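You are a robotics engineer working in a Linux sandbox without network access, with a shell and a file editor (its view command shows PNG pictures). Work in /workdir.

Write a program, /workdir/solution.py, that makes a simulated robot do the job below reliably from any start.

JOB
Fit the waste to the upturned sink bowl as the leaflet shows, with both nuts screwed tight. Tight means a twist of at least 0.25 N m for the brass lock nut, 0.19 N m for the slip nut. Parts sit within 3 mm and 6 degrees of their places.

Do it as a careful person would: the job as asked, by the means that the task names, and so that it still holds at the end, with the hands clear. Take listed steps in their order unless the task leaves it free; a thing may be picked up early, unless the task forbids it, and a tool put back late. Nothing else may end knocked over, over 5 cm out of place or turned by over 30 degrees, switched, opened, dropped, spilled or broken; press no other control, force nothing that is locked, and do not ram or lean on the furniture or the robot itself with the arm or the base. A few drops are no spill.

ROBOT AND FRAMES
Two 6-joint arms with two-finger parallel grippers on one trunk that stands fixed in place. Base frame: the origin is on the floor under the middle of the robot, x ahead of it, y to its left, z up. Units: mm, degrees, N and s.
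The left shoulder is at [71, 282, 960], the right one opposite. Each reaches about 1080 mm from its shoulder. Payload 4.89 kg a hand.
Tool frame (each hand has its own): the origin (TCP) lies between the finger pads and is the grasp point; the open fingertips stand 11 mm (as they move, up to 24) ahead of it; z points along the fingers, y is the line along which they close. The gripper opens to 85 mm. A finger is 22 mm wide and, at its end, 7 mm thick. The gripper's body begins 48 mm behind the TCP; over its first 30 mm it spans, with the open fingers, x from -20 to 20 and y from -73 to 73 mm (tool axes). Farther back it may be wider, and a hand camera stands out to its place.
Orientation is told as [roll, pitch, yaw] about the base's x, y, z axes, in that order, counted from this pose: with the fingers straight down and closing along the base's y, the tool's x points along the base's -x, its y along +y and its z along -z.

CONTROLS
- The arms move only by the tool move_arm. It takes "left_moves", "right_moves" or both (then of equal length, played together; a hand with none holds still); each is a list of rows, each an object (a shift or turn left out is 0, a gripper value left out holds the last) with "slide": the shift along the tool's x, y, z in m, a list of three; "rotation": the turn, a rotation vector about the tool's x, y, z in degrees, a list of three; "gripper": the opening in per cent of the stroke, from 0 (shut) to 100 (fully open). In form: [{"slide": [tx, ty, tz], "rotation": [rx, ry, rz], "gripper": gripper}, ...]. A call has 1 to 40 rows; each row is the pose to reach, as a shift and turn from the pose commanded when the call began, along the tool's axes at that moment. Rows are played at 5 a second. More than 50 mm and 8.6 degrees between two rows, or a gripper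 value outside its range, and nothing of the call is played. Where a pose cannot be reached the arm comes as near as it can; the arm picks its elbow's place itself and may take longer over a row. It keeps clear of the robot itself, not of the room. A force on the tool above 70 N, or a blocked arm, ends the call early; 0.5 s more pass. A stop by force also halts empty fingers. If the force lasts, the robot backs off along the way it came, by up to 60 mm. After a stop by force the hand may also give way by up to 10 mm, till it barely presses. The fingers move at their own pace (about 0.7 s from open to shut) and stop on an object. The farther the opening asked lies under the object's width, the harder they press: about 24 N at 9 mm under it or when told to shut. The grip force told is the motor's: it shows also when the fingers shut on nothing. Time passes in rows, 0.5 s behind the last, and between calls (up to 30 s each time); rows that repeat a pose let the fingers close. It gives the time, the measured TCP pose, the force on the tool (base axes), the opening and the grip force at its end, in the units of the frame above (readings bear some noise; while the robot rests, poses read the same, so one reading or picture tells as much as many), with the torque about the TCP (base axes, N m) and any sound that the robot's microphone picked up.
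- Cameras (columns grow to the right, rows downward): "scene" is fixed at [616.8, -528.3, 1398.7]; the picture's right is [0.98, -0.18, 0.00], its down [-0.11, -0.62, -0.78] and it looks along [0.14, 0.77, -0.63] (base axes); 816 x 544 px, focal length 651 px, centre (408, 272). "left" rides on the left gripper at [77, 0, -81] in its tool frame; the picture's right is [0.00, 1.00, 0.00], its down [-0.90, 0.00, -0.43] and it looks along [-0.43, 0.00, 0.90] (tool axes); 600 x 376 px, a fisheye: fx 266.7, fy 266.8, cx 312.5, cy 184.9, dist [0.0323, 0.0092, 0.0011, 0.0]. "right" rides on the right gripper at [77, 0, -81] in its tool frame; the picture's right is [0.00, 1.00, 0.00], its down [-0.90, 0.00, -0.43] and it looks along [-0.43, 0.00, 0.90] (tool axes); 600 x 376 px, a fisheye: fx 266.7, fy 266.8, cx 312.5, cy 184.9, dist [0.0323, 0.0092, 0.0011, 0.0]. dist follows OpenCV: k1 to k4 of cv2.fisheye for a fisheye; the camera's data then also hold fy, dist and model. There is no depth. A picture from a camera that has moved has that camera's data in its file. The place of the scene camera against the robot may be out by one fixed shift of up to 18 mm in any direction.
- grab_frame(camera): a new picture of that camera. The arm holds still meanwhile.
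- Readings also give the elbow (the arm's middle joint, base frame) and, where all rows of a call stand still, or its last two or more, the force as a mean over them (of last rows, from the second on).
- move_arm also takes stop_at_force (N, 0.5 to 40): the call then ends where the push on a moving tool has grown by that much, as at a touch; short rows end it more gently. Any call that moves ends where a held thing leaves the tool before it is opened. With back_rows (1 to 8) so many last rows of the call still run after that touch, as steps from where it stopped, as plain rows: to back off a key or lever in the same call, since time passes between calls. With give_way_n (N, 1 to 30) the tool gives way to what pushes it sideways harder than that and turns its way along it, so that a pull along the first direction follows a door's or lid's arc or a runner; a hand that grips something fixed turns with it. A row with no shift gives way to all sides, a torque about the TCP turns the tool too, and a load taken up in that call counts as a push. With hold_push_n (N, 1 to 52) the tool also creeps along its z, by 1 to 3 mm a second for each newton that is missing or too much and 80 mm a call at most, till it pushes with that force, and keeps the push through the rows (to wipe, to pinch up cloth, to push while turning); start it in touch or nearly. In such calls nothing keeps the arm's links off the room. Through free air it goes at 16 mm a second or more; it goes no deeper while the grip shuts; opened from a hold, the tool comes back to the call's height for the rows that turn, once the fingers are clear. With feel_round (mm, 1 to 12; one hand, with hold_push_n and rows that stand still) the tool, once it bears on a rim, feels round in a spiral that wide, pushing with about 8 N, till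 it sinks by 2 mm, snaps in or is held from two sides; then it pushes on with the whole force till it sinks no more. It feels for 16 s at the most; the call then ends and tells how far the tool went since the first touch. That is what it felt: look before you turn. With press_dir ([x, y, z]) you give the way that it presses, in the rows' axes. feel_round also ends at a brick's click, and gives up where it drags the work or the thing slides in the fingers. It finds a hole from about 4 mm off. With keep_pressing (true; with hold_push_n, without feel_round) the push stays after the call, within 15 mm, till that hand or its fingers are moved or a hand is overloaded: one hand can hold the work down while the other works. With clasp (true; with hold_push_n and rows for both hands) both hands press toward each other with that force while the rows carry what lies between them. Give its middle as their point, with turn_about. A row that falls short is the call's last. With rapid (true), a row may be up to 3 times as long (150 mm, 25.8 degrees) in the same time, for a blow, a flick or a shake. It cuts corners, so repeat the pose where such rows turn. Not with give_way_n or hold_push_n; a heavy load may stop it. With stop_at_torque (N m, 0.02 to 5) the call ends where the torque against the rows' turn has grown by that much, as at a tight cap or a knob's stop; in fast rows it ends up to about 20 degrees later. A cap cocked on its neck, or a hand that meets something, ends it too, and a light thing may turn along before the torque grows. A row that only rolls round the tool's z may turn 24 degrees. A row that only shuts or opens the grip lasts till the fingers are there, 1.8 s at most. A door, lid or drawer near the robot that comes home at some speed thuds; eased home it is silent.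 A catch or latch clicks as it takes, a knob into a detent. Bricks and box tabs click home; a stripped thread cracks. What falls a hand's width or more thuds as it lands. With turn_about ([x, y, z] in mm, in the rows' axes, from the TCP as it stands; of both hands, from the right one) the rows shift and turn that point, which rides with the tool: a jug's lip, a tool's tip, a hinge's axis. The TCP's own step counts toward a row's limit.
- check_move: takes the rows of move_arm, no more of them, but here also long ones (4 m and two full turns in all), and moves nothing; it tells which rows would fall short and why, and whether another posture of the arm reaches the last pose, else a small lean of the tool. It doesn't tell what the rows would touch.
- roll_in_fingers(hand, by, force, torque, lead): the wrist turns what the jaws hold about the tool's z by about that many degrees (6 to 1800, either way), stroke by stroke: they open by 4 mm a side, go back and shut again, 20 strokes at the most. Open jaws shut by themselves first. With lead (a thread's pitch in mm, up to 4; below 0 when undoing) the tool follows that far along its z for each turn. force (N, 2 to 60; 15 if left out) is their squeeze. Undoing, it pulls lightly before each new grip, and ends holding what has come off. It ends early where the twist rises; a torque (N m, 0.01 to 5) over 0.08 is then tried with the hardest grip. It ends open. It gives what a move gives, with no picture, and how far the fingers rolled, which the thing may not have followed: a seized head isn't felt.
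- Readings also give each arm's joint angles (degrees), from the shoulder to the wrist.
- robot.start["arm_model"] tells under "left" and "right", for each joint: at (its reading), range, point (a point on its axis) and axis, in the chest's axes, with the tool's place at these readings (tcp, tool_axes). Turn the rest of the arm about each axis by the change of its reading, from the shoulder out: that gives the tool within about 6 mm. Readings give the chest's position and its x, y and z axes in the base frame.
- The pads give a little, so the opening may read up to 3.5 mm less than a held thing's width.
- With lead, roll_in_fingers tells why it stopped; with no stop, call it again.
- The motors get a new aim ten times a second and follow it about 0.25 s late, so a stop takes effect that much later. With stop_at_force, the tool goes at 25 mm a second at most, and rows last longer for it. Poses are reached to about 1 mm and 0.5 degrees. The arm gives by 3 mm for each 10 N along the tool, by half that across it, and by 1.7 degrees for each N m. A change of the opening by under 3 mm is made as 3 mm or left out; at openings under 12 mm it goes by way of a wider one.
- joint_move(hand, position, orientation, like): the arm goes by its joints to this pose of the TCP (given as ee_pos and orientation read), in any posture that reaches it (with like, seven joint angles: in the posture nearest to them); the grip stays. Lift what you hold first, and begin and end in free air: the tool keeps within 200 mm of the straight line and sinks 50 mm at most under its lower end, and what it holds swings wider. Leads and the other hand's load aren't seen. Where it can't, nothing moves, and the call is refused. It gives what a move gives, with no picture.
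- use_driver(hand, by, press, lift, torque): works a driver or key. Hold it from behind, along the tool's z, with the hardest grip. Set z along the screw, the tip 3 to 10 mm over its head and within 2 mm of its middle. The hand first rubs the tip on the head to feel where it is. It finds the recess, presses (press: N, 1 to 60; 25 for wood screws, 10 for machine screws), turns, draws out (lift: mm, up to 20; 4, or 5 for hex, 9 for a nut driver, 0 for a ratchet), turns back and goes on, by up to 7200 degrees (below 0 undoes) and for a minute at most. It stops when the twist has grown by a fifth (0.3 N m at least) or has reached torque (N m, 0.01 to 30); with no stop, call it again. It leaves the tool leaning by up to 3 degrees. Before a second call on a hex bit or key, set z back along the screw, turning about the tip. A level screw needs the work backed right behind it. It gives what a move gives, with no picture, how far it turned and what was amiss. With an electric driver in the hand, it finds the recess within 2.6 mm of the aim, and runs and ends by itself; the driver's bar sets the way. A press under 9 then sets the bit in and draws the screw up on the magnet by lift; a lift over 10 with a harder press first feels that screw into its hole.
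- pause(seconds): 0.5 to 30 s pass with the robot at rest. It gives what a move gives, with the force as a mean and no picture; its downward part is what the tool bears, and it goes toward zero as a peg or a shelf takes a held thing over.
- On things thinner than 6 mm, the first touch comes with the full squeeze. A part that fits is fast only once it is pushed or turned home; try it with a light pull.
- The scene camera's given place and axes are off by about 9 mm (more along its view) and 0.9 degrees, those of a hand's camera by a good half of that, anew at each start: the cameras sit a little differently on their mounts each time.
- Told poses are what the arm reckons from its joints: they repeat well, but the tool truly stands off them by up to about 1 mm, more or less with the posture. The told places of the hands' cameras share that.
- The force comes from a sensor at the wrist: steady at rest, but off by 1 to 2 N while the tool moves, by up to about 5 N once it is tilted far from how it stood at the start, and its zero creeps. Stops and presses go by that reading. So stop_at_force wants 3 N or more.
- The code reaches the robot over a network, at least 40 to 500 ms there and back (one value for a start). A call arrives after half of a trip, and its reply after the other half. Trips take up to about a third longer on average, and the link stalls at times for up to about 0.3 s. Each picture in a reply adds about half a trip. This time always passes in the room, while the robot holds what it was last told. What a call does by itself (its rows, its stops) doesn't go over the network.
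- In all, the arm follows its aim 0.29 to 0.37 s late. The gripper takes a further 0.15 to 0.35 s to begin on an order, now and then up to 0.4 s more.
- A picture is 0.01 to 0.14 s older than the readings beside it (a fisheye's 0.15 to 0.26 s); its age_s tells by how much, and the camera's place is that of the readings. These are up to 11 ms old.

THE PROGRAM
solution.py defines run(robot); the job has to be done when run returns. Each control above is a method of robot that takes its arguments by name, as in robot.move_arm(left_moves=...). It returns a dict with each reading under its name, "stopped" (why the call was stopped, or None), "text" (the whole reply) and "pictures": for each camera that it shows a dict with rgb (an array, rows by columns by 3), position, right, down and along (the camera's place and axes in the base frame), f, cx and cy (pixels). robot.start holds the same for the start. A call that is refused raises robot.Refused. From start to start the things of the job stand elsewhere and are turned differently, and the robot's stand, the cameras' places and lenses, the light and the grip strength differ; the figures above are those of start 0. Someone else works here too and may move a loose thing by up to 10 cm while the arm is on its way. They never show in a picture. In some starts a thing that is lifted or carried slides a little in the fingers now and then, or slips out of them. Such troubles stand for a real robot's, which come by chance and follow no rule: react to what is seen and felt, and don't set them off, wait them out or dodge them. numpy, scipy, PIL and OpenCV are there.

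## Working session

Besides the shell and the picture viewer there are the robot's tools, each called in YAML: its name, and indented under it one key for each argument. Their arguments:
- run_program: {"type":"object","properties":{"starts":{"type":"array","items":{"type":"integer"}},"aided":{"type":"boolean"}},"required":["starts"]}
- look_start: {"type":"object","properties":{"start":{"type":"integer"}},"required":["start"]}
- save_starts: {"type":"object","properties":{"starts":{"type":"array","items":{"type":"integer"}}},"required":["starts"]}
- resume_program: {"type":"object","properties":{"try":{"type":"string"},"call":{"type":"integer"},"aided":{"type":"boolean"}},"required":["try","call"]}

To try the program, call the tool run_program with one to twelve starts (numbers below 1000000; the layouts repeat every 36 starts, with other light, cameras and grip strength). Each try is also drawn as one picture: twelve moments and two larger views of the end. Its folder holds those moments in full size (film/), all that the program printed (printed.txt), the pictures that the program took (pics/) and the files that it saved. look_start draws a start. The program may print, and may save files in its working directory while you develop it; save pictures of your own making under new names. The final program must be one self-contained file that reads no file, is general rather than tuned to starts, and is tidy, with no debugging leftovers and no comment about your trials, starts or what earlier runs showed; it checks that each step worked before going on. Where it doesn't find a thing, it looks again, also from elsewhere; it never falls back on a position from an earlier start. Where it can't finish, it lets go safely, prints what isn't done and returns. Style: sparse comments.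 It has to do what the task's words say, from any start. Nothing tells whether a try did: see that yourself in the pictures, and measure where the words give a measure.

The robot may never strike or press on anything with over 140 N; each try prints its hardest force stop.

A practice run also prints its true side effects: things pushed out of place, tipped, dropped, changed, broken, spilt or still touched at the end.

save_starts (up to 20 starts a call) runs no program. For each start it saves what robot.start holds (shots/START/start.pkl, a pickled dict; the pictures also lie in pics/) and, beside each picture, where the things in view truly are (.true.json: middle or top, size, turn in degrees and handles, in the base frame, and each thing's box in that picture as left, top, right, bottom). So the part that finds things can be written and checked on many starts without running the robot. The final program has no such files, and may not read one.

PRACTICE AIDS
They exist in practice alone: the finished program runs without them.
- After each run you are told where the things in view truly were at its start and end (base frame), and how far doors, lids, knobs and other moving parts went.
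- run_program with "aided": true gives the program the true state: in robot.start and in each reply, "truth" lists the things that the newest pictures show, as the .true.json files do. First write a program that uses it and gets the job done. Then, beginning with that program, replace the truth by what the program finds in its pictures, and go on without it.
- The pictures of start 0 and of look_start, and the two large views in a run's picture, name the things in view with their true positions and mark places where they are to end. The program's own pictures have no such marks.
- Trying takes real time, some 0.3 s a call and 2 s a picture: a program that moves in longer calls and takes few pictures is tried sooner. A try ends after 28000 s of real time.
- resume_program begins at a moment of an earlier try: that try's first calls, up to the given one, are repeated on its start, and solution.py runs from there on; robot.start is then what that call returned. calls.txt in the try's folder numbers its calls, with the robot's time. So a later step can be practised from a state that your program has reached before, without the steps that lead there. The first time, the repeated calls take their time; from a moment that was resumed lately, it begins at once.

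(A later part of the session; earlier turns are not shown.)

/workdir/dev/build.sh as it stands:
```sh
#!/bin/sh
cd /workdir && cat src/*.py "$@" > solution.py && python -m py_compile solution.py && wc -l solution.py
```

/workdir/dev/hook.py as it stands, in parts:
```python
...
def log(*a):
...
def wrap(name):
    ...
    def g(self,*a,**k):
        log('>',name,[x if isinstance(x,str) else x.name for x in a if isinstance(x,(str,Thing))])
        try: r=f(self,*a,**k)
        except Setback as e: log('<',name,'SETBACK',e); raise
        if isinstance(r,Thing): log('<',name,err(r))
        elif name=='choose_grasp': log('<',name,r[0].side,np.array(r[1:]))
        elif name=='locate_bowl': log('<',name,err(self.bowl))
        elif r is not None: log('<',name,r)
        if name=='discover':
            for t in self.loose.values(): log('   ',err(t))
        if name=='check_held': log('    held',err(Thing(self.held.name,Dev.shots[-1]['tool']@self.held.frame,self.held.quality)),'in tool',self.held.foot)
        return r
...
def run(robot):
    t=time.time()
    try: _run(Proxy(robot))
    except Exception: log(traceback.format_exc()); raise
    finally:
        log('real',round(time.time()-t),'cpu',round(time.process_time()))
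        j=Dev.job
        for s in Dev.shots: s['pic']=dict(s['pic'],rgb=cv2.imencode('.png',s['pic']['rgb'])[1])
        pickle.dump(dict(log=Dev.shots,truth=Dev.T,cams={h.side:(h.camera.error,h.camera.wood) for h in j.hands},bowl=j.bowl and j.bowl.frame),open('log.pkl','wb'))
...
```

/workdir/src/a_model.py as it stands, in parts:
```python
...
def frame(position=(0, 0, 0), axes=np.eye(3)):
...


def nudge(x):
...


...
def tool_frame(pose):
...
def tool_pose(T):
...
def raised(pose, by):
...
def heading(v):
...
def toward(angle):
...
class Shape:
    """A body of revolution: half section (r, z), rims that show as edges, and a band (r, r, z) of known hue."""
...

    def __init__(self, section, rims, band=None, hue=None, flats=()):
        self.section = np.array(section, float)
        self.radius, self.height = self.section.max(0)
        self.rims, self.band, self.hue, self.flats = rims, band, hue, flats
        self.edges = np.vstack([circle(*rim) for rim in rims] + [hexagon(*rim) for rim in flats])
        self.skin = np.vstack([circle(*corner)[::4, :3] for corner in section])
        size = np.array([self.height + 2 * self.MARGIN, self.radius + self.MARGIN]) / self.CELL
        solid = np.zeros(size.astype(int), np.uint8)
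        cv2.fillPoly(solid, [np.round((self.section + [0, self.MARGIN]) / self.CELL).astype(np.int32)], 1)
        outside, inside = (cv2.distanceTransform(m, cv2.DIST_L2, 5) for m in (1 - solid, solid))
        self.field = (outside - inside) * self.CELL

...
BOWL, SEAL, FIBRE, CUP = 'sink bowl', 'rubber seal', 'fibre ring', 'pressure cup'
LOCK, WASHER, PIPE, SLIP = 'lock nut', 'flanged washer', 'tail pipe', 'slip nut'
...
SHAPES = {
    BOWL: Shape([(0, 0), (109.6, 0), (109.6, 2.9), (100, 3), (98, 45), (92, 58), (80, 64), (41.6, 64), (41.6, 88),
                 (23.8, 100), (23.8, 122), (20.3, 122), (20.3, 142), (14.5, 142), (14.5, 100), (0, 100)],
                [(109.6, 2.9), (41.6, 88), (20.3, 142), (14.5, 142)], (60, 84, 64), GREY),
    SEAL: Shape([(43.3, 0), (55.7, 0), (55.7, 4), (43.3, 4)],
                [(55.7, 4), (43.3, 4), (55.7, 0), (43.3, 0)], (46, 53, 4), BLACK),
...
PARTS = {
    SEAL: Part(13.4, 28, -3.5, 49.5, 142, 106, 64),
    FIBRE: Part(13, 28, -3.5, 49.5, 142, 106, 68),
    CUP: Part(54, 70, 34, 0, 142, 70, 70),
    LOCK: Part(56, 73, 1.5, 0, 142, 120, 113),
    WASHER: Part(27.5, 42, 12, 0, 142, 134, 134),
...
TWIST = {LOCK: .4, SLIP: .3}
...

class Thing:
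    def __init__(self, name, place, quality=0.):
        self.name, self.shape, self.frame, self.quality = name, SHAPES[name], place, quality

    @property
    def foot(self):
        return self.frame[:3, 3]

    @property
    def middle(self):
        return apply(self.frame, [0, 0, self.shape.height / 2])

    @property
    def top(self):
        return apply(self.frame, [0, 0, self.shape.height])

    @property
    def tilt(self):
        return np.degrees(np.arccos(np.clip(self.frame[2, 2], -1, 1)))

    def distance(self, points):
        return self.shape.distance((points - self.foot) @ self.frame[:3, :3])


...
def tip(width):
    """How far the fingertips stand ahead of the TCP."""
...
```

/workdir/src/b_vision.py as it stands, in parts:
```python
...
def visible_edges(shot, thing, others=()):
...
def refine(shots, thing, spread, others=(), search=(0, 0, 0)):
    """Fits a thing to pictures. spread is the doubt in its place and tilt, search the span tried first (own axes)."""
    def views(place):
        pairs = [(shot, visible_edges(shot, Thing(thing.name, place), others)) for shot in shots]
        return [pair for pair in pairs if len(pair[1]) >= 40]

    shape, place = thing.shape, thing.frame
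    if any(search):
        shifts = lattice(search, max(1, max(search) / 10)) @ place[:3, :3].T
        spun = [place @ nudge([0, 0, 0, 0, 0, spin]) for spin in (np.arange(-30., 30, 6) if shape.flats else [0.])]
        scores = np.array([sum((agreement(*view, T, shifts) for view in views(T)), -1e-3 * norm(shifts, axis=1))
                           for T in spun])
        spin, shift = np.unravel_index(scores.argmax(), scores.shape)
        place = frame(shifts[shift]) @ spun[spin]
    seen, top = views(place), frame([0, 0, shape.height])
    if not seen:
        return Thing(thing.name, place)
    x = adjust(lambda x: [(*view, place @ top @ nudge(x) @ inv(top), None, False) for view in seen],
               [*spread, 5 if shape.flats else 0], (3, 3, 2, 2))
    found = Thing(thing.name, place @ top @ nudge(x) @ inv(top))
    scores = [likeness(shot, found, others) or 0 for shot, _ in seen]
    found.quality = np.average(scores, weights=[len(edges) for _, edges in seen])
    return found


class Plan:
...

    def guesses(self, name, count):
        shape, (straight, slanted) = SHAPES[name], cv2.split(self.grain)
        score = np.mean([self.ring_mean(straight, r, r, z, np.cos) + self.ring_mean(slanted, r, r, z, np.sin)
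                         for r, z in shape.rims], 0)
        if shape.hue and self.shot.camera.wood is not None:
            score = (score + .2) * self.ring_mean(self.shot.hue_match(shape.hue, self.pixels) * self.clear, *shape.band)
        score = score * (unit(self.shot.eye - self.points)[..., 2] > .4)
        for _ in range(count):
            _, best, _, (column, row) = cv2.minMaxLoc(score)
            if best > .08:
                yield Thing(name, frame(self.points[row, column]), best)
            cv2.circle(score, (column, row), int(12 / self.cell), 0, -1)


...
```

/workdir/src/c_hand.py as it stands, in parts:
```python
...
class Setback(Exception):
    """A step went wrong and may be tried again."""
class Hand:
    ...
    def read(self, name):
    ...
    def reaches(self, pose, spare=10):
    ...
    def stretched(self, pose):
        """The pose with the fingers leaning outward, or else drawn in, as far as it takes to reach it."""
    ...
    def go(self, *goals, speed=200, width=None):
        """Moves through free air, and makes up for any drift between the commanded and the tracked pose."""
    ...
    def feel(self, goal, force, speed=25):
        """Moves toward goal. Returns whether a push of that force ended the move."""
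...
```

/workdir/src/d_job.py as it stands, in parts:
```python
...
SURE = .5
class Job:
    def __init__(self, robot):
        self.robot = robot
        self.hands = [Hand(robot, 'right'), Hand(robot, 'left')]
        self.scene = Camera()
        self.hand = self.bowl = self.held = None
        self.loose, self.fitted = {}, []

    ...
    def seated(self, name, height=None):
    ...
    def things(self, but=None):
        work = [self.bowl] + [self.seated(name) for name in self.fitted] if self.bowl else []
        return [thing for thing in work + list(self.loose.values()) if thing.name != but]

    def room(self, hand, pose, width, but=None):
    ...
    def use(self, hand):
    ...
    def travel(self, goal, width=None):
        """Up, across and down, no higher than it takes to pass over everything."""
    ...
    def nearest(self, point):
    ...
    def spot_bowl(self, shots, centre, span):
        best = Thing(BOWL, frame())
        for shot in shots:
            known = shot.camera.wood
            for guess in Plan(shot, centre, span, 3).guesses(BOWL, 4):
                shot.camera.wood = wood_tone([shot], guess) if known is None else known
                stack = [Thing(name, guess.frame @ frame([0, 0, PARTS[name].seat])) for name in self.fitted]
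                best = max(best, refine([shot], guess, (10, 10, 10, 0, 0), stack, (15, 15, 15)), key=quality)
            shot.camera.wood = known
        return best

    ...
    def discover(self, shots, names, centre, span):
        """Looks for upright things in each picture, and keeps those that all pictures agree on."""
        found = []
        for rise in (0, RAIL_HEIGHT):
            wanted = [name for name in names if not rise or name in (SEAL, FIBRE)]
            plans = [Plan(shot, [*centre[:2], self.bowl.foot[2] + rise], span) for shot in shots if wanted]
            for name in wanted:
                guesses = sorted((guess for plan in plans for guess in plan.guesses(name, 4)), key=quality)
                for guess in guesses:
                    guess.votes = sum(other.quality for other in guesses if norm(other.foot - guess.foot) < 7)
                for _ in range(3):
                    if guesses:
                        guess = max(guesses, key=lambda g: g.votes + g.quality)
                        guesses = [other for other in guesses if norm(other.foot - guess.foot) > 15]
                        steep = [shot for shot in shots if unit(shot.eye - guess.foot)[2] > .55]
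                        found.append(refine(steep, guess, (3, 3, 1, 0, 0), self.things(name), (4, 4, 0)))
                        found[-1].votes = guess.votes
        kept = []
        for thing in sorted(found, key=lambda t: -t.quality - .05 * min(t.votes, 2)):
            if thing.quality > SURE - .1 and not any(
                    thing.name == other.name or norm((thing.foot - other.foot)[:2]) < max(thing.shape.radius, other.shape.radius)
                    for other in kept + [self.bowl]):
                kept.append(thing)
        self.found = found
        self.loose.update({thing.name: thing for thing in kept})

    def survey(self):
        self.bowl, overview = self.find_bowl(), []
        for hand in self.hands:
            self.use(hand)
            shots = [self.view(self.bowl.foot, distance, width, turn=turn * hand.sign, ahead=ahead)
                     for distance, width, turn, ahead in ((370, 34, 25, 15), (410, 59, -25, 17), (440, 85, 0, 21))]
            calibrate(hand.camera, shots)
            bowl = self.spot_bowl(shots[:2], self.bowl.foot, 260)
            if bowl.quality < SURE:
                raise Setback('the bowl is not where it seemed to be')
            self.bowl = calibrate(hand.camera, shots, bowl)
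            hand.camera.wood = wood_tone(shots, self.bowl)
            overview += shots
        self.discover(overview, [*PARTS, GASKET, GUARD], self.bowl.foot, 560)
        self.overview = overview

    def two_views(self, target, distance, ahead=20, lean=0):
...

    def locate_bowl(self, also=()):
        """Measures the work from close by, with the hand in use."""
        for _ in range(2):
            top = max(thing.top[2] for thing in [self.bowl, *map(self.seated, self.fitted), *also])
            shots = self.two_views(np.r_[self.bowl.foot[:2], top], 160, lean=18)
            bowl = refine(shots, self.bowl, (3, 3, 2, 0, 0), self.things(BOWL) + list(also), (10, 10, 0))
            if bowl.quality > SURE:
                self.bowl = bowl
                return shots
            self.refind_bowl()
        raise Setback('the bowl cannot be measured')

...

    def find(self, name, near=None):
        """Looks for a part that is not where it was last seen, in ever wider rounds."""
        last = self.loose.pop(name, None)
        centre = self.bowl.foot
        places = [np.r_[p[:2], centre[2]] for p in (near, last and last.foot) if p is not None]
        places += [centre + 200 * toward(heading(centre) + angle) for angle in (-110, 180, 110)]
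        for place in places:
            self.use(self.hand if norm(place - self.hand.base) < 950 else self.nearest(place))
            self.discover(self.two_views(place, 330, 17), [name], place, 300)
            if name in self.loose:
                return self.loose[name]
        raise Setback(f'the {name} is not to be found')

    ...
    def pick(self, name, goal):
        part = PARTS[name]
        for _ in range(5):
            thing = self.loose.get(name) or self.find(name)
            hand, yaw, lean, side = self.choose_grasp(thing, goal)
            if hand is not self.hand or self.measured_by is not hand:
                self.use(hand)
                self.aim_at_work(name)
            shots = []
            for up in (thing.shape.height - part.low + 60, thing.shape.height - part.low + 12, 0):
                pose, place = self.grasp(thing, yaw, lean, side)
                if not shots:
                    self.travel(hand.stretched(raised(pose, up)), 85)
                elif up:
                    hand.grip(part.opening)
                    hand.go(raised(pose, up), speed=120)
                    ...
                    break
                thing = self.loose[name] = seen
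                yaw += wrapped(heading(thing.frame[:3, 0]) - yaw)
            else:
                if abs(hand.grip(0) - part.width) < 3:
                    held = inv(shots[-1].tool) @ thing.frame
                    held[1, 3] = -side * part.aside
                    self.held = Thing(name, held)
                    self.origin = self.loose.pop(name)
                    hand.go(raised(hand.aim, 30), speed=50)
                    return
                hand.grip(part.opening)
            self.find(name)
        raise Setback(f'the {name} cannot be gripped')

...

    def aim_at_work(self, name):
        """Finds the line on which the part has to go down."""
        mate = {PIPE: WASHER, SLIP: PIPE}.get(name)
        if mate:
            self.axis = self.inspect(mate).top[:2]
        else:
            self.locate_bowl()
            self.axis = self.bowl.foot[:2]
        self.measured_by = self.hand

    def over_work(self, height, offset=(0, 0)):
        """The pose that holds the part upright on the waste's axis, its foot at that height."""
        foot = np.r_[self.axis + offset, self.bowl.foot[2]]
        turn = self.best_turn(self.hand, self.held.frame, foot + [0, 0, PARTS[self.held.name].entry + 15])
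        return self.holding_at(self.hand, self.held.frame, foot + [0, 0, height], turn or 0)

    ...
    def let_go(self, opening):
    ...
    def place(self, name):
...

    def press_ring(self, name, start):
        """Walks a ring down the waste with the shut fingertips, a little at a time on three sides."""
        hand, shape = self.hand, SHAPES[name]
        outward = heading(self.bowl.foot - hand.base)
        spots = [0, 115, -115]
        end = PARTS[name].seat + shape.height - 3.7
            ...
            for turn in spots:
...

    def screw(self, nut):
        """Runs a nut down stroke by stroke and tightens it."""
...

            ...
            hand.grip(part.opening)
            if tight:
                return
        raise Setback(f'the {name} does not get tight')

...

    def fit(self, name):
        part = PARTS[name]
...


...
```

```bash
cd /workdir && python - <<'E'
p='dev/hook.py'; s=open(p).read()
s=s.replace("except Exception: log(traceback.format_exc()); raise","except Exception as e: log(traceback.format_exc()); print('CRASH',repr(e)[:100])")
s=s.replace("""        if isinstance(r,Thing): log""","""        if isinstance(r,Thing): log""")
s=s.replace("        log('>',name,","        if name not in 'locate_bowl inspect choose_grasp check_held spot_bowl'.split(): log('>',name,")
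open(p,'w').write(s)
E
cat > dev/l.sh <<'E'
#!/bin/sh
# l.sh run fromcall tocall [all]
f=$(ls -d /workdir/runs/$1* | head -1)/dev.txt
awk -v a=$2 -v b=$3 '{n=substr($1,2)+0; if(n>=a&&n<=b) print}' $f | if [ -z "$4" ]; then grep -v '    \. '; else cat; fi | sed 's/  */ /g; s/ foot \[[^]]*\]//g; s/the force on the tool changed by as much as was asked.*/FSTOP/' | cut -c1-${W:-230}
E
chmod +x dev/l.sh; dev/l.sh 015_start24 104 262; echo; dev/l.sh 015_start2 36 80
```

```text
[105 306s p23] note fibre ring q0.91 tilt 0.0 | err [ 0.4 -0.1 0.4] true z 746 tilt 0 yaw -97;
[107 311s p23] > place ['fibre ring']
[108 316s p23] > check_held []
[109 316s p24] note fibre ring q0.83 tilt 0.3 | err [ 0.2 -0.3 -0.1] true z 893 tilt 0 yaw -111; fibre ring q0.77 tilt 0.9 | err [ 0.7 -0.3 -0.2] true z 893 tilt 0 yaw -111; [0.36 0.64 0.04] [ 0.72 0.87 -0.05]
[109 316s p24] note sink bowl q0.93 tilt 0.0 | err [0.4 0.6 1.2] true z 730 tilt 0 yaw -96; [0.34 0.13 0. ]
[109 316s p24] held fibre ring q0.83 tilt 0.3 | err [ 0.2 -0.3 -0.1] true z 893 tilt 0 yaw -111 in tool [ -0.5 -48.86 21.02]
[112 325s p24] note 105.67436321451135
[114 329s p24] > inspect ['fibre ring']
[114 329s p24] > locate_bowl []
[118 336s p26] < locate_bowl sink bowl q0.95 tilt 0.0 | err [0.1 0.4 1.3] true z 730 tilt 0 yaw -96
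[118 336s p26] < inspect fibre ring q0.95 tilt 1.1 | err [-0.7 0.2 0.6] true z 798 tilt 1 yaw -112
[118 336s p26] > fit ['pressure cup']
[118 336s p26] > pick ['pressure cup']
[118 336s p26] > choose_grasp ['pressure cup']
[118 336s p26] < choose_grasp right [6.08 0. 1. ]
[119 343s p26] > locate_bowl []
[124 354s p28] < locate_bowl sink bowl q0.93 tilt 0.0 | err [-0.5 0.7 1. ] true z 730 tilt 0 yaw -96
[126 359s p29] note pressure cup q0.88 tilt 0.0 | err [-0.1 0.1 0.3] true z 730 tilt 0 yaw -97;
[129 364s p30] note pressure cup q0.88 tilt 0.0 | err [0.2 0.2 0.3] true z 730 tilt 0 yaw -97;
[131 367s p31] note pressure cup q0.88 tilt 0.0 | err [0.1 0.4 0.3] true z 730 tilt 0 yaw -97;
[134 373s p31] > place ['pressure cup']
[135 380s p31] > check_held []
[136 380s p32] note pressure cup q0.86 tilt 0.2 | err [-0. 1.2 0.5] true z 892 tilt 0 yaw -74; pressure cup q0.86 tilt 0.2 | err [-0. 1.2 0.5] true z 892 tilt 0 yaw -74; [-0.02 -0.02 -0.04] [-0.02 -0.01 -0.1 ]
[136 380s p32] note sink bowl q1.00 tilt 0.0 | err [-0.2 1. 1. ] true z 730 tilt 0 yaw -96; [0.26 0.26 0. ]
[136 380s p32] held pressure cup q0.86 tilt 0.2 | err [-0. 1.2 0.5] true z 892 tilt 0 yaw -74 in tool [-1.35 -0.02 54.66]
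[139 390s p32] note 69.79962055047667
[142 397s p32] > inspect ['pressure cup']
[142 397s p32] > locate_bowl []
[146 404s p34] < locate_bowl sink bowl q0.95 tilt 0.0 | err [-0.5 0.9 0.9] true z 730 tilt 0 yaw -96
[146 404s p34] < inspect pressure cup q0.83 tilt 0.1 | err [-0.6 0.9 0.7] true z 800 tilt 0 yaw -74
[146 404s p34] > fit ['lock nut']
[146 404s p34] > pick ['lock nut']
[146 404s p34] > choose_grasp ['lock nut']
[146 404s p34] < choose_grasp right [0.38 0. 1. ]
[148 408s p35] note lock nut q0.94 tilt 0.0 | err [-0.3 0.3 1.1] true z 730 tilt 0 yaw -89;
[151 413s p36] note lock nut q0.93 tilt 0.0 | err [-0.4 0.5 0.9] true z 730 tilt 0 yaw -89;
[153 416s p37] note lock nut q0.96 tilt 0.0 | err [-0.2 0.5 0.8] true z 730 tilt 0 yaw -89;
[155 421s p37] > place ['lock nut']
[156 426s p37] > check_held []
[157 426s p38] note lock nut q0.94 tilt 0.2 | err [0.3 0.2 0.9] true z 892 tilt 0 yaw -62; lock nut q0.94 tilt 0.2 | err [0.3 0.2 0.9] true z 892 tilt 0 yaw -62; [-0.09 -0.04 -0.04] [-0.07 -0.04 -0.07]
[157 426s p38] note sink bowl q0.85 tilt 0.0 | err [0.3 1.2 0.9] true z 730 tilt 0 yaw -96; [0.74 0.28 0. ]
[157 426s p38] held lock nut q0.94 tilt 0.2 | err [0.3 0.2 0.9] true z 892 tilt 0 yaw -62 in tool [ 0.93 -0.04 21.38]
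[160 435s p38] note 119.24548390809275
[162 439s p38] > inspect ['lock nut']
[162 439s p38] > locate_bowl []
[166 446s p40] < locate_bowl sink bowl q0.96 tilt 0.0 | err [-0.2 -0. 1. ] true z 730 tilt 0 yaw -96
[166 446s p40] < inspect lock nut q0.91 tilt 0.7 | err [-0.3 -0.1 0.8] true z 850 tilt 0 yaw -62
[166 446s p40] > screw ['lock nut']
[202 574s p40] > tighten ['lock nut']
[213 592s p40] < tighten True
[215 596s p40] > inspect ['lock nut']
[215 596s p40] > locate_bowl []
[219 603s p42] < locate_bowl sink bowl q0.94 tilt 0.0 | err [-0.6 0.1 0.8] true z 730 tilt 0 yaw -96
[219 603s p42] < inspect lock nut q0.89 tilt 0.2 | err [-0.7 0. 0.9] true z 843 tilt 0 yaw -88
[219 603s p42] > fit ['flanged washer']
[219 603s p42] > pick ['flanged washer']
[219 603s p42] > choose_grasp ['flanged washer']
[219 603s p42] < choose_grasp right [34.85 0. 1. ]
[221 607s p43] note flanged washer q0.92 tilt 0.0 | err [-0.2 0.1 -1. ] true z 730 tilt 0 yaw 70;
[224 612s p44] note flanged washer q0.00 tilt 0.0 | err [-2. 52.3 -1.1] true z 730 tilt 0 yaw 66;
[224 612s p44] > find ['flanged washer']
[228 621s p46] > discover []
[228 621s p46] slip nut q0.94 tilt 0.0 | err [0.8 1. 0.8] true z 730 tilt 0 yaw -129
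[228 621s p46] green gasket q0.94 tilt 0.0 | err [ 0.8 1.3 -8.1] true z 746 tilt 0 yaw -96
[228 621s p46] tail pipe q0.85 tilt 0.0 | err [0.5 1.3 0.3] true z 730 tilt 0 yaw -143
[228 621s p46] splash guard q0.73 tilt 0.0 | err [-2.2 9.3 -6. ] true z 746 tilt 0 yaw -96
[228 621s p46] flanged washer q0.78 tilt 0.0 | err [-0.7 0.1 0.9] true z 730 tilt 0 yaw 66
[228 621s p46] < find flanged washer q0.78 tilt 0.0 | err [-0.7 0.1 0.9] true z 730 tilt 0 yaw 66
[228 621s p46] > choose_grasp ['flanged washer']
[228 621s p46] < choose_grasp right [30.43 0. 1. ]
[230 625s p47] note flanged washer q0.92 tilt 0.0 | err [-0.4 -0.2 -0.5] true z 730 tilt 0 yaw 66;
[233 630s p48] note flanged washer q0.83 tilt 0.0 | err [-0. 0.3 -0.9] true z 730 tilt 0 yaw 66;
[235 633s p49] note flanged washer q0.81 tilt 0.0 | err [-0.1 0.3 -0.6] true z 730 tilt 0 yaw 66;
[237 638s p49] > place ['flanged washer']
[238 642s p49] > check_held []
[239 642s p50] note flanged washer q0.72 tilt 0.4 | err [0.1 0.9 0.3] true z 894 tilt 0 yaw 63; flanged washer q0.73 tilt 0.5 | err [-0.2 0.7 0.9] true z 894 tilt 0 yaw 63; [0.17 0.02 0.04] [-0.2 -0.01 0.63]
[239 642s p50] note sink bowl q0.79 tilt 0.0 | err [-0.4 0.1 0.8] true z 730 tilt 0 yaw -96; [ 0.23 -0.01 0. ]
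[239 642s p50] held flanged washer q0.72 tilt 0.4 | err [0.1 0.9 0.3] true z 894 tilt 0 yaw 63 in tool [ 1.46 0.02 36.63]
[242 650s p50] note 134.24406242744885
[245 655s p50] > inspect ['flanged washer']
[245 655s p50] > locate_bowl []
[254 672s p54] > spot_bowl []
[254 672s p54] < spot_bowl sink bowl q0.85 tilt 0.0 | err [-0.5 0.3 2.4] true z 730 tilt 0 yaw -96
[262 689s p58] > spot_bowl []
[262 689s p58] < spot_bowl sink bowl q0.88 tilt 0.0 | err [-0.2 -0.1 2.6] true z 730 tilt 0 yaw -96
[262 689s p58] < locate_bowl SETBACK the bowl cannot be measured
[262 689s p58] < inspect SETBACK the bowl cannot be measured
[262 689s p58] < fit SETBACK the bowl cannot be measured
[262 689s p58] Traceback (most recent call last):
[262 689s p58] real 656 cpu 36

[36 118s p14] > inspect ['rubber seal']
[36 118s p14] > locate_bowl []
[40 127s p16] < locate_bowl sink bowl q0.92 tilt 0.0 | err [ 0.4 1.4 -0.1] true z 734 tilt 0 yaw -37
[40 127s p16] < inspect rubber seal q0.84 tilt 4.0 | err [ 0.7 1.5 -0.2] true z 813 tilt 4 yaw -55
[40 127s p16] > press_ring ['rubber seal']
[76 236s p16] > inspect ['rubber seal']
[76 236s p16] > locate_bowl []
[80 245s p18] < locate_bowl sink bowl q0.97 tilt 0.0 | err [0.4 1.5 0.1] true z 734 tilt 0 yaw -37
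[80 245s p18] < inspect rubber seal q0.93 tilt 4.0 | err [-0. 0.8 0.2] true z 798 tilt 3 yaw -55
[80 245s p18] < fit SETBACK the rubber seal is not home
[80 245s p18] Traceback (most recent call last):
[80 245s p18] real 208 cpu 30
```

```bash
cd /workdir && W=200 dev/l.sh 015_start2 41 76 all | grep stop_at; echo; W=200 dev/l.sh 015_start24 41 95 all | grep -E "stop_at|inspect"; echo;  W=200 dev/l.sh 015_start24 194 214 all
```

```text
[43 136s p16] . l 6 {'stop_at_force': 14} [592.1, 91.6, 839.1] [-0.1, -0.1, -31.8] F [-0.19, 0.48, 5.54] T [-0.09, 0.03, 0.01] w 0.0 
[47 147s p16] . l 6 {'stop_at_force': 14} [634.3, 4.5, 840.6] [-0.2, -0.2, 83.4] F [0.22, 0.21, 5.99] T [-0.11, -0.1, -0.06] w 0.0 
[51 161s p16] . l 6 {'stop_at_force': 14} [688.4, 92.5, 840.6] [0.1, -0.1, -146.7] F [0.86, 0.85, 6.52] T [-0.06, 0.11, -0.01] w 0.0 
[55 172s p16] . l 6 {'stop_at_force': 14} [592.2, 91.3, 832.0] [0.2, -0.1, -31.8] F [-0.64, 0.56, 6.3] T [-0.06, -0.06, 0.0] w 0.0 
[59 183s p16] . l 6 {'stop_at_force': 14} [633.9, 5.1, 832.4] [-0.2, -0.2, 83.3] F [-0.33, 0.57, 5.97] T [-0.03, -0.11, -0.02] w 0.0 
[63 197s p16] . l 6 {'stop_at_force': 14} [688.6, 92.9, 833.2] [0.3, 0.2, -146.6] F [1.71, 0.83, 6.69] T [-0.04, 0.01, -0.02] w 0.0 
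[67 208s p16] . l 6 {'stop_at_force': 14} [591.8, 92.0, 826.3] [0.2, -0.3, -31.7] F [-2.96, 2.05, 11.15] T [0.02, -0.02, -0.02] w 0.0 
[71 220s p16] . l 6 {'stop_at_force': 14} [634.3, 4.6, 827.1] [-0.2, -0.1, 83.4] F [0.83, 1.07, 11.38] T [0.08, 0.0, 0.03] w 0.0 
[75 234s p16] . l 6 {'stop_at_force': 14} [688.1, 92.5, 826.2] [0.1, 0.0, -146.6] F [-1.47, 1.05, 9.6] T [0.01, 0.16, -0.03] w 0.0 

[42 130s p16] . r 5 {'stop_at_force': 14} [736.8, -51.4, 842.5] [0.1, -0.1, 28.6] F [-3.32, -1.9, 7.8] T [0.07, -0.04, 0.0] w 0.0 stopped in row 5 (right hand): FSTOP
[46 140s p16] . r 5 {'stop_at_force': 14} [833.3, -59.2, 841.7] [0.0, 0.2, 143.5] F [0.62, -1.96, 4.29] T [-0.07, -0.04, 0.01] w 0.0 
[50 154s p16] . r 5 {'stop_at_force': 14} [783.5, 32.7, 840.2] [0.0, -0.1, -86.2] F [-0.13, 0.42, 0.56] T [-0.05, -0.01, 0.01] w 0.0 
[54 165s p16] . r 6 {'stop_at_force': 14} [736.8, -52.4, 835.0] [0.0, -0.1, 28.5] F [-1.05, -1.65, 4.22] T [-0.11, 0.02, -0.02] w 0.0 
[58 176s p16] . r 6 {'stop_at_force': 14} [832.9, -58.5, 833.5] [0.0, 0.1, 143.6] F [0.85, -1.13, 2.3] T [-0.03, -0.02, 0.0] w 0.0 
[62 189s p16] . r 6 {'stop_at_force': 14} [783.1, 32.2, 832.8] [0.0, -0.1, -86.6] F [-0.21, 0.23, 0.36] T [-0.01, -0.05, 0.0] w 0.0 
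[66 200s p16] . r 6 {'stop_at_force': 14} [736.8, -51.3, 826.9] [-0.1, -0.1, 28.4] F [-0.35, -0.27, 2.79] T [0.03, -0.05, -0.01] w 0.0 
[70 212s p16] . r 6 {'stop_at_force': 14} [833.0, -58.5, 827.3] [-0.1, 0.0, 143.7] F [0.33, -0.23, 2.74] T [0.01, 0.0, 0.0] w 0.0 
[74 225s p16] . r 6 {'stop_at_force': 14} [783.4, 32.8, 827.1] [0.1, 0.0, -86.5] F [-0.18, 0.41, 2.53] T [0.02, -0.05, 0.01] w 0.0 
[78 237s p16] . r 6 {'stop_at_force': 14} [736.8, -51.3, 822.5] [0.2, -0.4, 28.6] F [-1.91, -0.82, 6.44] T [0.03, -0.08, 0.01] w 0.0 
[82 248s p16] . r 6 {'stop_at_force': 14} [833.2, -57.9, 822.4] [-0.2, -0.1, 143.6] F [-0.81, 0.11, 5.5] T [0.01, 0.04, 0.0] w 0.0 
[86 263s p16] . r 6 {'stop_at_force': 14} [783.4, 32.8, 822.0] [0.3, 0.1, -86.4] F [-0.94, 0.09, 5.38] T [-0.09, 0.02, -0.01] w 0.0 
[87 264s p16] > inspect ['rubber seal']
[91 273s p18] < inspect rubber seal q0.96 tilt 1.1 | err [-0.6 0.2 0. ] true z 794 tilt 1 yaw -108

[194 544s p40] . r 18 {'stop_at_torque': 0.15} [788.2, -24.2, 867.7] [0.1, 0.0, -32.0] F [-0.4, -0.2, 3.9] T [0.08, 0.18, 0.01] w 56.1 
[195 547s p40] . r 3 [788.2, -24.2, 867.7] [0.1, 0.0, -31.9] F [-0.17, -0.01, 0.64] T [0.0, -0.02, 0.0] w 73.3 
[196 552s p40] . r 18 [788.4, -24.2, 867.8] [0.3, -0.1, 87.7] F [-0.22, 0.06, 0.41] T [-0.02, -0.04, -0.01] w 73.3 
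[197 554s p40] . r 3 [788.4, -24.2, 868.0] [0.3, -0.2, 87.7] F [-0.37, 0.18, 0.76] T [-0.1, 0.08, -0.02] w 56.1 
[198 560s p40] . r 18 {'stop_at_torque': 0.15} [788.5, -24.3, 867.3] [0.3, 0.1, -32.1] F [-1.0, -0.4, 3.3] T [-0.03, -0.19, 0.02] w 56.1 
[199 562s p40] . r 3 [788.4, -24.3, 866.3] [0.3, 0.1, -32.1] F [-0.55, -0.26, 1.35] T [0.05, -0.05, 0.0] w 73.3 
[200 566s p40] . r 18 [788.8, -24.3, 867.0] [0.2, 0.0, 87.9] F [-0.09, -0.17, 0.54] T [0.05, 0.04, -0.02] w 73.3 
[201 569s p40] . r 3 [788.6, -24.2, 867.1] [0.3, -0.1, 87.9] F [-0.19, -0.29, 0.99] T [0.18, -0.23, 0.0] w 56.1 
[202 574s p40] . r 18 {'stop_at_torque': 0.15} [788.5, -24.1, 866.2] [0.2, 0.0, -32.1] F [1.0, 0.0, 0.4] T [0.15, -0.17, 0.07] w 56.1 stopped in row 18 (right hand): the torque grew by the amount aske
[202 574s p40] > tighten ['lock nut']
[203 575s p40] . r 3 [788.5, -24.1, 866.2] [0.2, 0.0, -32.1] F [-0.97, -0.61, 4.11] T [0.1, -0.31, 0.06] w 56.1 
[204 577s p40] . r 3 [788.5, -24.1, 866.1] [0.2, -0.1, -35.1] F [-1.19, -0.37, 6.13] T [-0.04, 0.25, 0.03] w 56.1 
[205 579s p40] . r 3 [788.5, -24.1, 866.1] [0.2, -0.1, -38.1] F [-1.46, -0.38, 6.22] T [-0.08, 0.23, 0.04] w 56.1 
[206 580s p40] . r 3 [788.4, -24.1, 866.1] [0.2, -0.2, -40.9] F [-0.78, -0.27, 4.36] T [0.04, -0.1, 0.19] w 56.1 
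[207 582s p40] . r 3 [788.4, -24.1, 866.1] [0.2, -0.2, -43.5] F [-0.7, -0.18, 3.98] T [0.02, -0.26, 0.25] w 56.1 
[208 584s p40] . r 3 [788.4, -24.1, 866.0] [0.2, -0.1, -46.5] F [-0.54, -0.29, 4.31] T [0.0, 0.03, 0.3] w 56.1 
[209 585s p40] . r 3 [788.4, -24.1, 866.0] [0.2, -0.2, -49.4] F [-0.38, -0.45, 4.71] T [0.07, -0.14, 0.36] w 56.1 
[210 587s p40] . r 3 [788.4, -24.1, 866.0] [0.2, -0.2, -52.3] F [-0.71, -0.37, 4.76] T [-0.03, 0.28, 0.33] w 56.1 
[211 589s p40] . r 3 [788.5, -24.1, 865.9] [0.2, 0.0, -55.4] F [-1.06, -0.43, 4.89] T [0.01, -0.31, 0.41] w 56.1 
[212 590s p40] . r 3 [788.5, -24.1, 865.9] [0.2, 0.0, -58.3] F [-0.52, -0.21, 4.65] T [0.01, -0.03, 0.44] w 56.1 
[213 592s p40] . r 2 [788.4, -24.1, 865.9] [0.2, 0.0, -58.6] F [0.2, 0.5, 1.3] T [-0.22, 0.39, 0.19] w 56.1 
[213 592s p40] < tighten True
[214 594s p40] . r 3 [788.4, -24.1, 865.9] [0.2, 0.0, -59.1] F [-0.19, 0.02, 0.28] T [0.02, 0.01, 0.0] w 73.3 
```

```bash
cd /workdir && python - <<'E'
p='src/a_model.py'; s=open(p).read()
s=s.replace('''    def __init__(self, section, rims, band=None, hue=None, flats=()):
        self.section = np.array(section, float)
        self.radius, self.height = self.section.max(0)
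''','''    def __init__(self, section, rims, band=None, hue=None, flats=(), additions=()):
        self.section = np.array(section, float)
        self.radius, self.height = np.vstack([section, *additions]).max(0)
''')
s=s.replace('''        cv2.fillPoly(solid, [np.round((self.section + [0, self.MARGIN]) / self.CELL).astype(np.int32)], 1)
''','''        for outline in [self.section, *additions]:
            cv2.fillPoly(solid, [np.round((outline + [0, self.MARGIN]) / self.CELL).astype(np.int32)], 1)
''')
s=s.replace('''class Thing:
    def __init__(self, name, place, quality=0.):
        self.name, self.shape, self.frame, self.quality = name, SHAPES[name], place, quality
''','''def assembly(names):
    """The shape of the bowl with these parts fitted."""
    bowl = SHAPES[BOWL]
    rims = [(r, z + PARTS[name].seat) for name in names if name in (CUP, WASHER, PIPE) for r, z in SHAPES[name].rims[:4]]
    return Shape(bowl.section, bowl.rims + rims, bowl.band, bowl.hue,
                 additions=[SHAPES[name].section + [0, PARTS[name].seat] for name in names])


class Thing:
    def __init__(self, name, place, quality=0., shape=None):
        self.name, self.shape, self.frame, self.quality = name, shape or SHAPES[name], place, quality

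    def at(self, place, quality=0.):
        return Thing(self.name, place, quality, self.shape)
''')
open(p,'w').write(s)
p='src/b_vision.py'; s=open(p).read()
s=s.replace("visible_edges(shot, Thing(thing.name, place), others)","visible_edges(shot, thing.at(place), others)")
s=s.replace("return Thing(thing.name, place)","return thing.at(place)")
s=s.replace("found = Thing(thing.name, place @ top","found = thing.at(place @ top")
s=s.replace('''    def guesses(self, name, count):
        shape, (straight, slanted) = SHAPES[name], cv2.split(self.grain)''','''    def guesses(self, thing, count):
        shape, (straight, slanted) = thing.shape, cv2.split(self.grain)''')
s=s.replace("yield Thing(name, frame(self.points[row, column]), best)","yield thing.at(frame(self.points[row, column]), best)")
open(p,'w').write(s)
p='src/d_job.py'; s=open(p).read()
s=s.replace('''        self.hand = self.bowl = self.held = None
''','''        self.hand = self.bowl = self.held = self.origin = self.rails = self.axis = self.measured_by = None
''')
s=s.replace('''        work = [self.bowl] + [self.seated(name) for name in self.fitted] if self.bowl else []
        return [thing for thing in work + list(self.loose.values()) if thing.name != but]
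''','''        return [thing for thing in [self.bowl, *self.loose.values()] if thing and thing.name != but]
''')
s=s.replace('''        best = Thing(BOWL, frame())
        for shot in shots:''','''        best = Thing(BOWL, frame(), shape=assembly(self.fitted))
        for shot in shots:''')
s=s.replace(".guesses(BOWL, 4)",".guesses(best, 4)")
s=s.replace('''                stack = [Thing(name, guess.frame @ frame([0, 0, PARTS[name].seat])) for name in self.fitted]
''','').replace("(10, 10, 10, 0, 0), stack, (15, 15, 15))","(10, 10, 10, 0, 0), search=(15, 15, 15))")
s=s.replace("plan.guesses(name, 4)","plan.guesses(Thing(name, frame()), 4)")
s=s.replace('''        self.overview = overview
''','''        if SEAL in self.loose and FIBRE in self.loose:
            self.rails = heading(self.loose[FIBRE].foot - self.loose[SEAL].foot)
''').replace("        self.found = found\n","")
a=s.index("    def locate_bowl"); b=s.index("    def find(self")
s=s[:a]+'''    def locate_bowl(self):
        """Measures the work from close by, with the hand in use."""
        for _ in range(3):
            shots = self.two_views(self.bowl.top, 160, lean=18)
            bowl = refine(shots, self.bowl, (3, 3, 2, 0, 0), self.things(BOWL), (10, 10, 0))
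            if bowl.quality > SURE - .1:
                self.bowl = bowl
                return shots
            bowl = self.spot_bowl(self.two_views(self.bowl.foot, 420), self.bowl.foot, 320)
            if bowl.quality > SURE - .1:
                self.bowl = bowl.at(frame([*bowl.foot[:2], self.bowl.foot[2]]))
        raise Setback('the bowl cannot be measured')

    def inspect(self, name):
        """Measures a part on the waste. Returns None if it is not there."""
        shots, part = self.locate_bowl(), PARTS[name]
        under = Thing(BOWL, self.bowl.frame, shape=assembly([other for other in self.fitted if other != name]))
        heights = [part.seat] if name in self.fitted else np.arange(part.seat, part.entry + 5, 12)
        thing = max((refine(shots, self.seated(name, height), (1.5, 1.5, 3, 3, 3), [under], (2, 2, 7)) for height in heights),
                    key=quality)
        return thing if thing.quality > SURE else None

    def is_home(self, thing, slack):
        offset = thing.foot - self.seated(thing.name).foot
        return abs(offset[2]) < slack and norm(offset[:2]) < 2.7 and thing.tilt < 1.7 * slack

'''+s[b:]
s=s.replace('''                    self.origin = self.loose.pop(name)
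''','''                    self.origin = hand.aim
                    del self.loose[name]
''')
a=s.index("    def aim_at_work"); b=s.index("    def over_work")
s=s[:a]+'''    def aim_at_work(self, last=None):
        """Finds the line on which the next part has to go down, from the part fitted last if that bears it."""
        if self.fitted[-1:] in ([WASHER], [PIPE]):
            self.axis = (last or self.inspect(self.fitted[-1]) or self.bowl).top[:2]
        else:
            last or self.locate_bowl()
            self.axis = self.bowl.top[:2]
        self.measured_by = self.hand

'''+s[b:]
s=s.replace("self.aim_at_work(name)","self.aim_at_work()")
a=s.index("    def press_ring"); b=s.index("    def screw")
s=s[:a]+'''    def press_ring(self, ring, force):
        """Walks a ring down the waste with the shut fingertips, a little at a time on three sides."""
        hand, turns = self.hand, [115, 0, -115]
        outward = heading(self.bowl.foot - hand.base)
        start, end = ring.top[2] - self.bowl.foot[2], PARTS[ring.name].seat + ring.shape.height
        for level in [*np.linspace(start, end, int(abs(start - end) / 8) + 2)[1:-1], end - .3 * force - 2]:
            for turn in turns:
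                point = self.bowl.foot - 57 * toward(outward + turn) + [0, 0, level]
                for lean in range(0, 30, 2):
                    axes = nudge([0, 0, 0, *(-lean * toward(outward + 90))]) @ tool_frame([0, 0, 0, 0, 0, outward + turn])
                    pose = tool_pose(frame(point) @ axes @ frame([0, 0, -tip(0)]))
                    if hand.reaches(raised(pose, 40), 6):
                        break
                self.travel(raised(pose, start + 12 - level), 0)
                hand.feel(pose, force)
                hand.go(raised(pose, start + 12 - level))
            start, turns = level + 3, turns[::-1]

'''+s[b:]
a=s.index("    def fit(self")
s=s[:a]+'''    def withdraw(self):
        """Puts back what the hand still holds, and lifts the hand clear."""
        hand = self.hand
        if self.held and hand.width > 5:
            self.travel(raised(self.origin, 25))
            hand.feel(self.origin, 4)
        if self.held:
            self.let_go(PARTS[self.held.name].opening)
        clear = max([thing.top[2] for thing in self.things() if norm((thing.foot - hand.aim[:3])[:2]) < 90] + [0]) + 45
        hand.go(hand.stretched(raised(hand.aim, max(30, clear - hand.aim[2]))), speed=100)

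    def fit(self, name):
        """Gets a part home, going by where it is seen after each step."""
        part, thing, presses = PARTS[name], None, 0
        for _ in range(9):
            done = name not in TWIST
            try:
                if thing and name in TWIST and thing.foot[2] - self.bowl.foot[2] < part.rest + 3:
                    done = self.screw(thing)
                elif thing and part.aside:
                    self.press_ring(thing, 18 + 8 * min(presses, 2))
                    presses += 1
                else:
                    if thing:
                        self.loose[name] = thing
                    self.pick(name, self.bowl.foot + [0, 0, part.entry + 20])
                    self.place(name)
            except Setback as setback:
                print(f'Trying again: {setback}')
            self.withdraw()
            if name in (SEAL, LOCK, SLIP):
                self.use(self.nearest(self.bowl.foot))
            thing = self.inspect(name)
            if thing and done and self.is_home(thing, 1.6 if part.aside and presses < 2 else 2.6):
                self.fitted.append(name)
                self.bowl.shape = assembly(self.fitted)
                return self.aim_at_work(thing)
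            self.measured_by = None
        raise Setback(f'the {name} does not go home')


def run(robot):
    job = Job(robot)
    try:
        job.survey()
        for name in PARTS:
            job.fit(name)
    except (Setback, robot.Refused) as trouble:
        print(f'Stopped because {trouble}. Not fitted: {", ".join(name for name in PARTS if name not in job.fitted)}.')
    job.use(None)
'''
s=s.replace('''            if tight:
                return
''','''            if tight:
                return True
''')
open(p,'w').write(s)
E
dev/build.sh dev/hook.py
```

```text
1110 solution.py
```

run_program:
  starts: [24,2,33,3]
  aided: true

```text
start 24: the program ran to its end; ended at 946 s after 353 calls; force stops 0; side effects: none; picture: runs/016_start24/film.png
truly, at the start (base frame, mm): rubber seal middle [720.0, 196.0, 748.0], turned -97.0 degrees; fibre ring middle [863.0, 180.0, 747.0], turned -97.0 degrees; pressure cup middle [919.0, -329.0, 752.0], turned -97.0 degrees; flanged washer middle [634.0, -20.0, 740.0], turned 70.0 degrees; tail pipe middle [716.0, -289.0, 763.0], turned -143.0 degrees; brass lock nut middle [680.0, -189.0, 735.0], turned -89.0 degrees; slip nut middle [636.0, -268.0, 739.0], turned -129.0 degrees; chamber gasket middle [680.0, -431.0, 748.0], turned -96.0 degrees; ring board middle [791.0, 188.0, 738.0], turned -97.0 degrees; gasket board middle [755.0, -439.0, 738.0], turned -96.0 degrees; knurled hub nut middle [596.0, -658.0, 741.0], turned -96.0 degrees; upturned sink bowl middle [788.0, -25.0, 801.0], turned -96.0 degrees; splash guard middle [834.0, -447.0, 757.0], turned -96.0 degrees; steel turntable middle [693.0, -668.0, 740.0], turned -96.0 degrees
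truly, at the end (base frame, mm): rubber seal middle [787.0, -24.0, 796.0], turned -114.0 degrees; fibre ring middle [787.0, -25.0, 799.0], turned -116.0 degrees; pressure cup middle [786.0, -25.0, 822.0], turned -79.0 degrees; flanged washer middle [786.0, -25.0, 874.0], turned 58.0 degrees; tail pipe middle [786.0, -25.0, 907.0], turned -130.0 degrees; brass lock nut middle [786.0, -25.0, 848.0], turned -75.0 degrees; slip nut middle [786.0, -25.0, 872.0], turned -122.0 degrees

start 2: the program ran to its end; ended at 995 s after 377 calls; force stops 0; side effects: none; picture: runs/016_start2/film.png
truly, at the start (base frame, mm): rubber seal middle [418.0, 99.0, 752.0], turned -40.0 degrees; fibre ring middle [510.0, 209.0, 751.0], turned -40.0 degrees; pressure cup middle [854.0, -15.0, 755.0], turned -25.0 degrees; flanged washer middle [641.0, -138.0, 743.0], turned 125.0 degrees; tail pipe middle [781.0, -98.0, 766.0], turned 139.0 degrees; brass lock nut middle [724.0, -177.0, 739.0], turned 89.0 degrees; slip nut middle [839.0, -147.0, 742.0], turned -49.0 degrees; sink waste leaflet middle [791.0, 258.0, 867.0], turned -37.0 degrees; upturned sink bowl middle [640.0, 60.0, 805.0], turned -37.0 degrees; ring board middle [464.0, 154.0, 742.0], turned -40.0 degrees
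truly, at the end (base frame, mm): rubber seal middle [640.0, 58.0, 800.0], turned -56.0 degrees; fibre ring middle [639.0, 59.0, 803.0], turned -118.0 degrees; pressure cup middle [640.0, 57.0, 825.0], turned -33.0 degrees; tail pipe middle [640.0, 58.0, 911.0], turned 149.0 degrees; brass lock nut middle [639.0, 58.0, 852.0], turned 89.0 degrees; slip nut middle [639.0, 58.0, 876.0], turned -14.0 degrees
Trying again: the part slipped out of the fingers
Trying again: the part slipped out of the fingers

start 33: the program ran to its end; ended at 797 s after 335 calls; force stops 0; side effects: none; picture: runs/016_start33/film.png
truly, at the start (base frame, mm): rubber seal middle [782.0, 314.0, 753.0], turned -69.0 degrees; fibre ring middle [917.0, 365.0, 752.0], turned -69.0 degrees; pressure cup middle [994.0, -106.0, 756.0], turned -92.0 degrees; flanged washer middle [875.0, -84.0, 744.0], turned -63.0 degrees; tail pipe middle [856.0, -165.0, 767.0], turned 107.0 degrees; brass lock nut middle [795.0, -65.0, 740.0], turned -75.0 degrees; slip nut middle [781.0, -171.0, 743.0], turned 96.0 degrees; chamber gasket middle [875.0, -295.0, 753.0], turned -83.0 degrees; ring board middle [850.0, 339.0, 743.0], turned -69.0 degrees; upturned sink bowl middle [888.0, 125.0, 806.0], turned -83.0 degrees; gasket board middle [949.0, -285.0, 743.0], turned -83.0 degrees; knurled hub nut middle [844.0, -535.0, 746.0], turned -83.0 degrees
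truly, at the end (base frame, mm): rubber seal middle [889.0, 125.0, 801.0], turned -101.0 degrees; fibre ring middle [888.0, 124.0, 804.0], turned -105.0 degrees; pressure cup middle [888.0, 125.0, 826.0], turned -79.0 degrees; tail pipe middle [888.0, 125.0, 912.0], turned 129.0 degrees; brass lock nut middle [888.0, 125.0, 853.0], turned -73.0 degrees; slip nut middle [888.0, 125.0, 877.0], turned 121.0 degrees
Trying again: the part slipped out of the fingers

start 3: the program ran to its end; ended at 1164 s after 514 calls; force stops 0; side effects: none; picture: runs/016_start3/film.png
truly, at the start (base frame, mm): rubber seal middle [807.0, 145.0, 766.0], turned -94.0 degrees; fibre ring middle [951.0, 134.0, 765.0], turned -94.0 degrees; pressure cup middle [931.0, -310.0, 769.0], turned -102.0 degrees; flanged washer middle [835.0, -237.0, 757.0], turned -55.0 degrees; tail pipe middle [814.0, -336.0, 780.0], turned -107.0 degrees; brass lock nut middle [753.0, -212.0, 753.0], turned -98.0 degrees; slip nut middle [727.0, -333.0, 756.0], turned -88.0 degrees; chamber gasket middle [782.0, -462.0, 766.0], turned -96.0 degrees; knurled hub nut middle [700.0, -690.0, 759.0], turned -96.0 degrees; upturned sink bowl middle [887.0, -55.0, 819.0], turned -96.0 degrees; ring board middle [879.0, 140.0, 756.0], turned -94.0 degrees; gasket board middle [857.0, -469.0, 756.0], turned -96.0 degrees; steel turntable middle [797.0, -700.0, 758.0], turned -96.0 degrees
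truly, at the end (base frame, mm): rubber seal middle [891.0, -56.0, 814.0], turned -89.0 degrees; fibre ring middle [890.0, -57.0, 817.0], turned -92.0 degrees; pressure cup middle [891.0, -56.0, 839.0], turned -87.0 degrees; flanged washer middle [890.0, -56.0, 891.0], turned -44.0 degrees; tail pipe middle [890.0, -56.0, 925.0], turned -90.0 degrees; brass lock nut middle [890.0, -56.0, 866.0], turned -97.0 degrees; slip nut middle [890.0, -56.0, 890.0], turned -74.0 degrees
Trying again: the right arm falls short
Trying again: the left arm falls short
```

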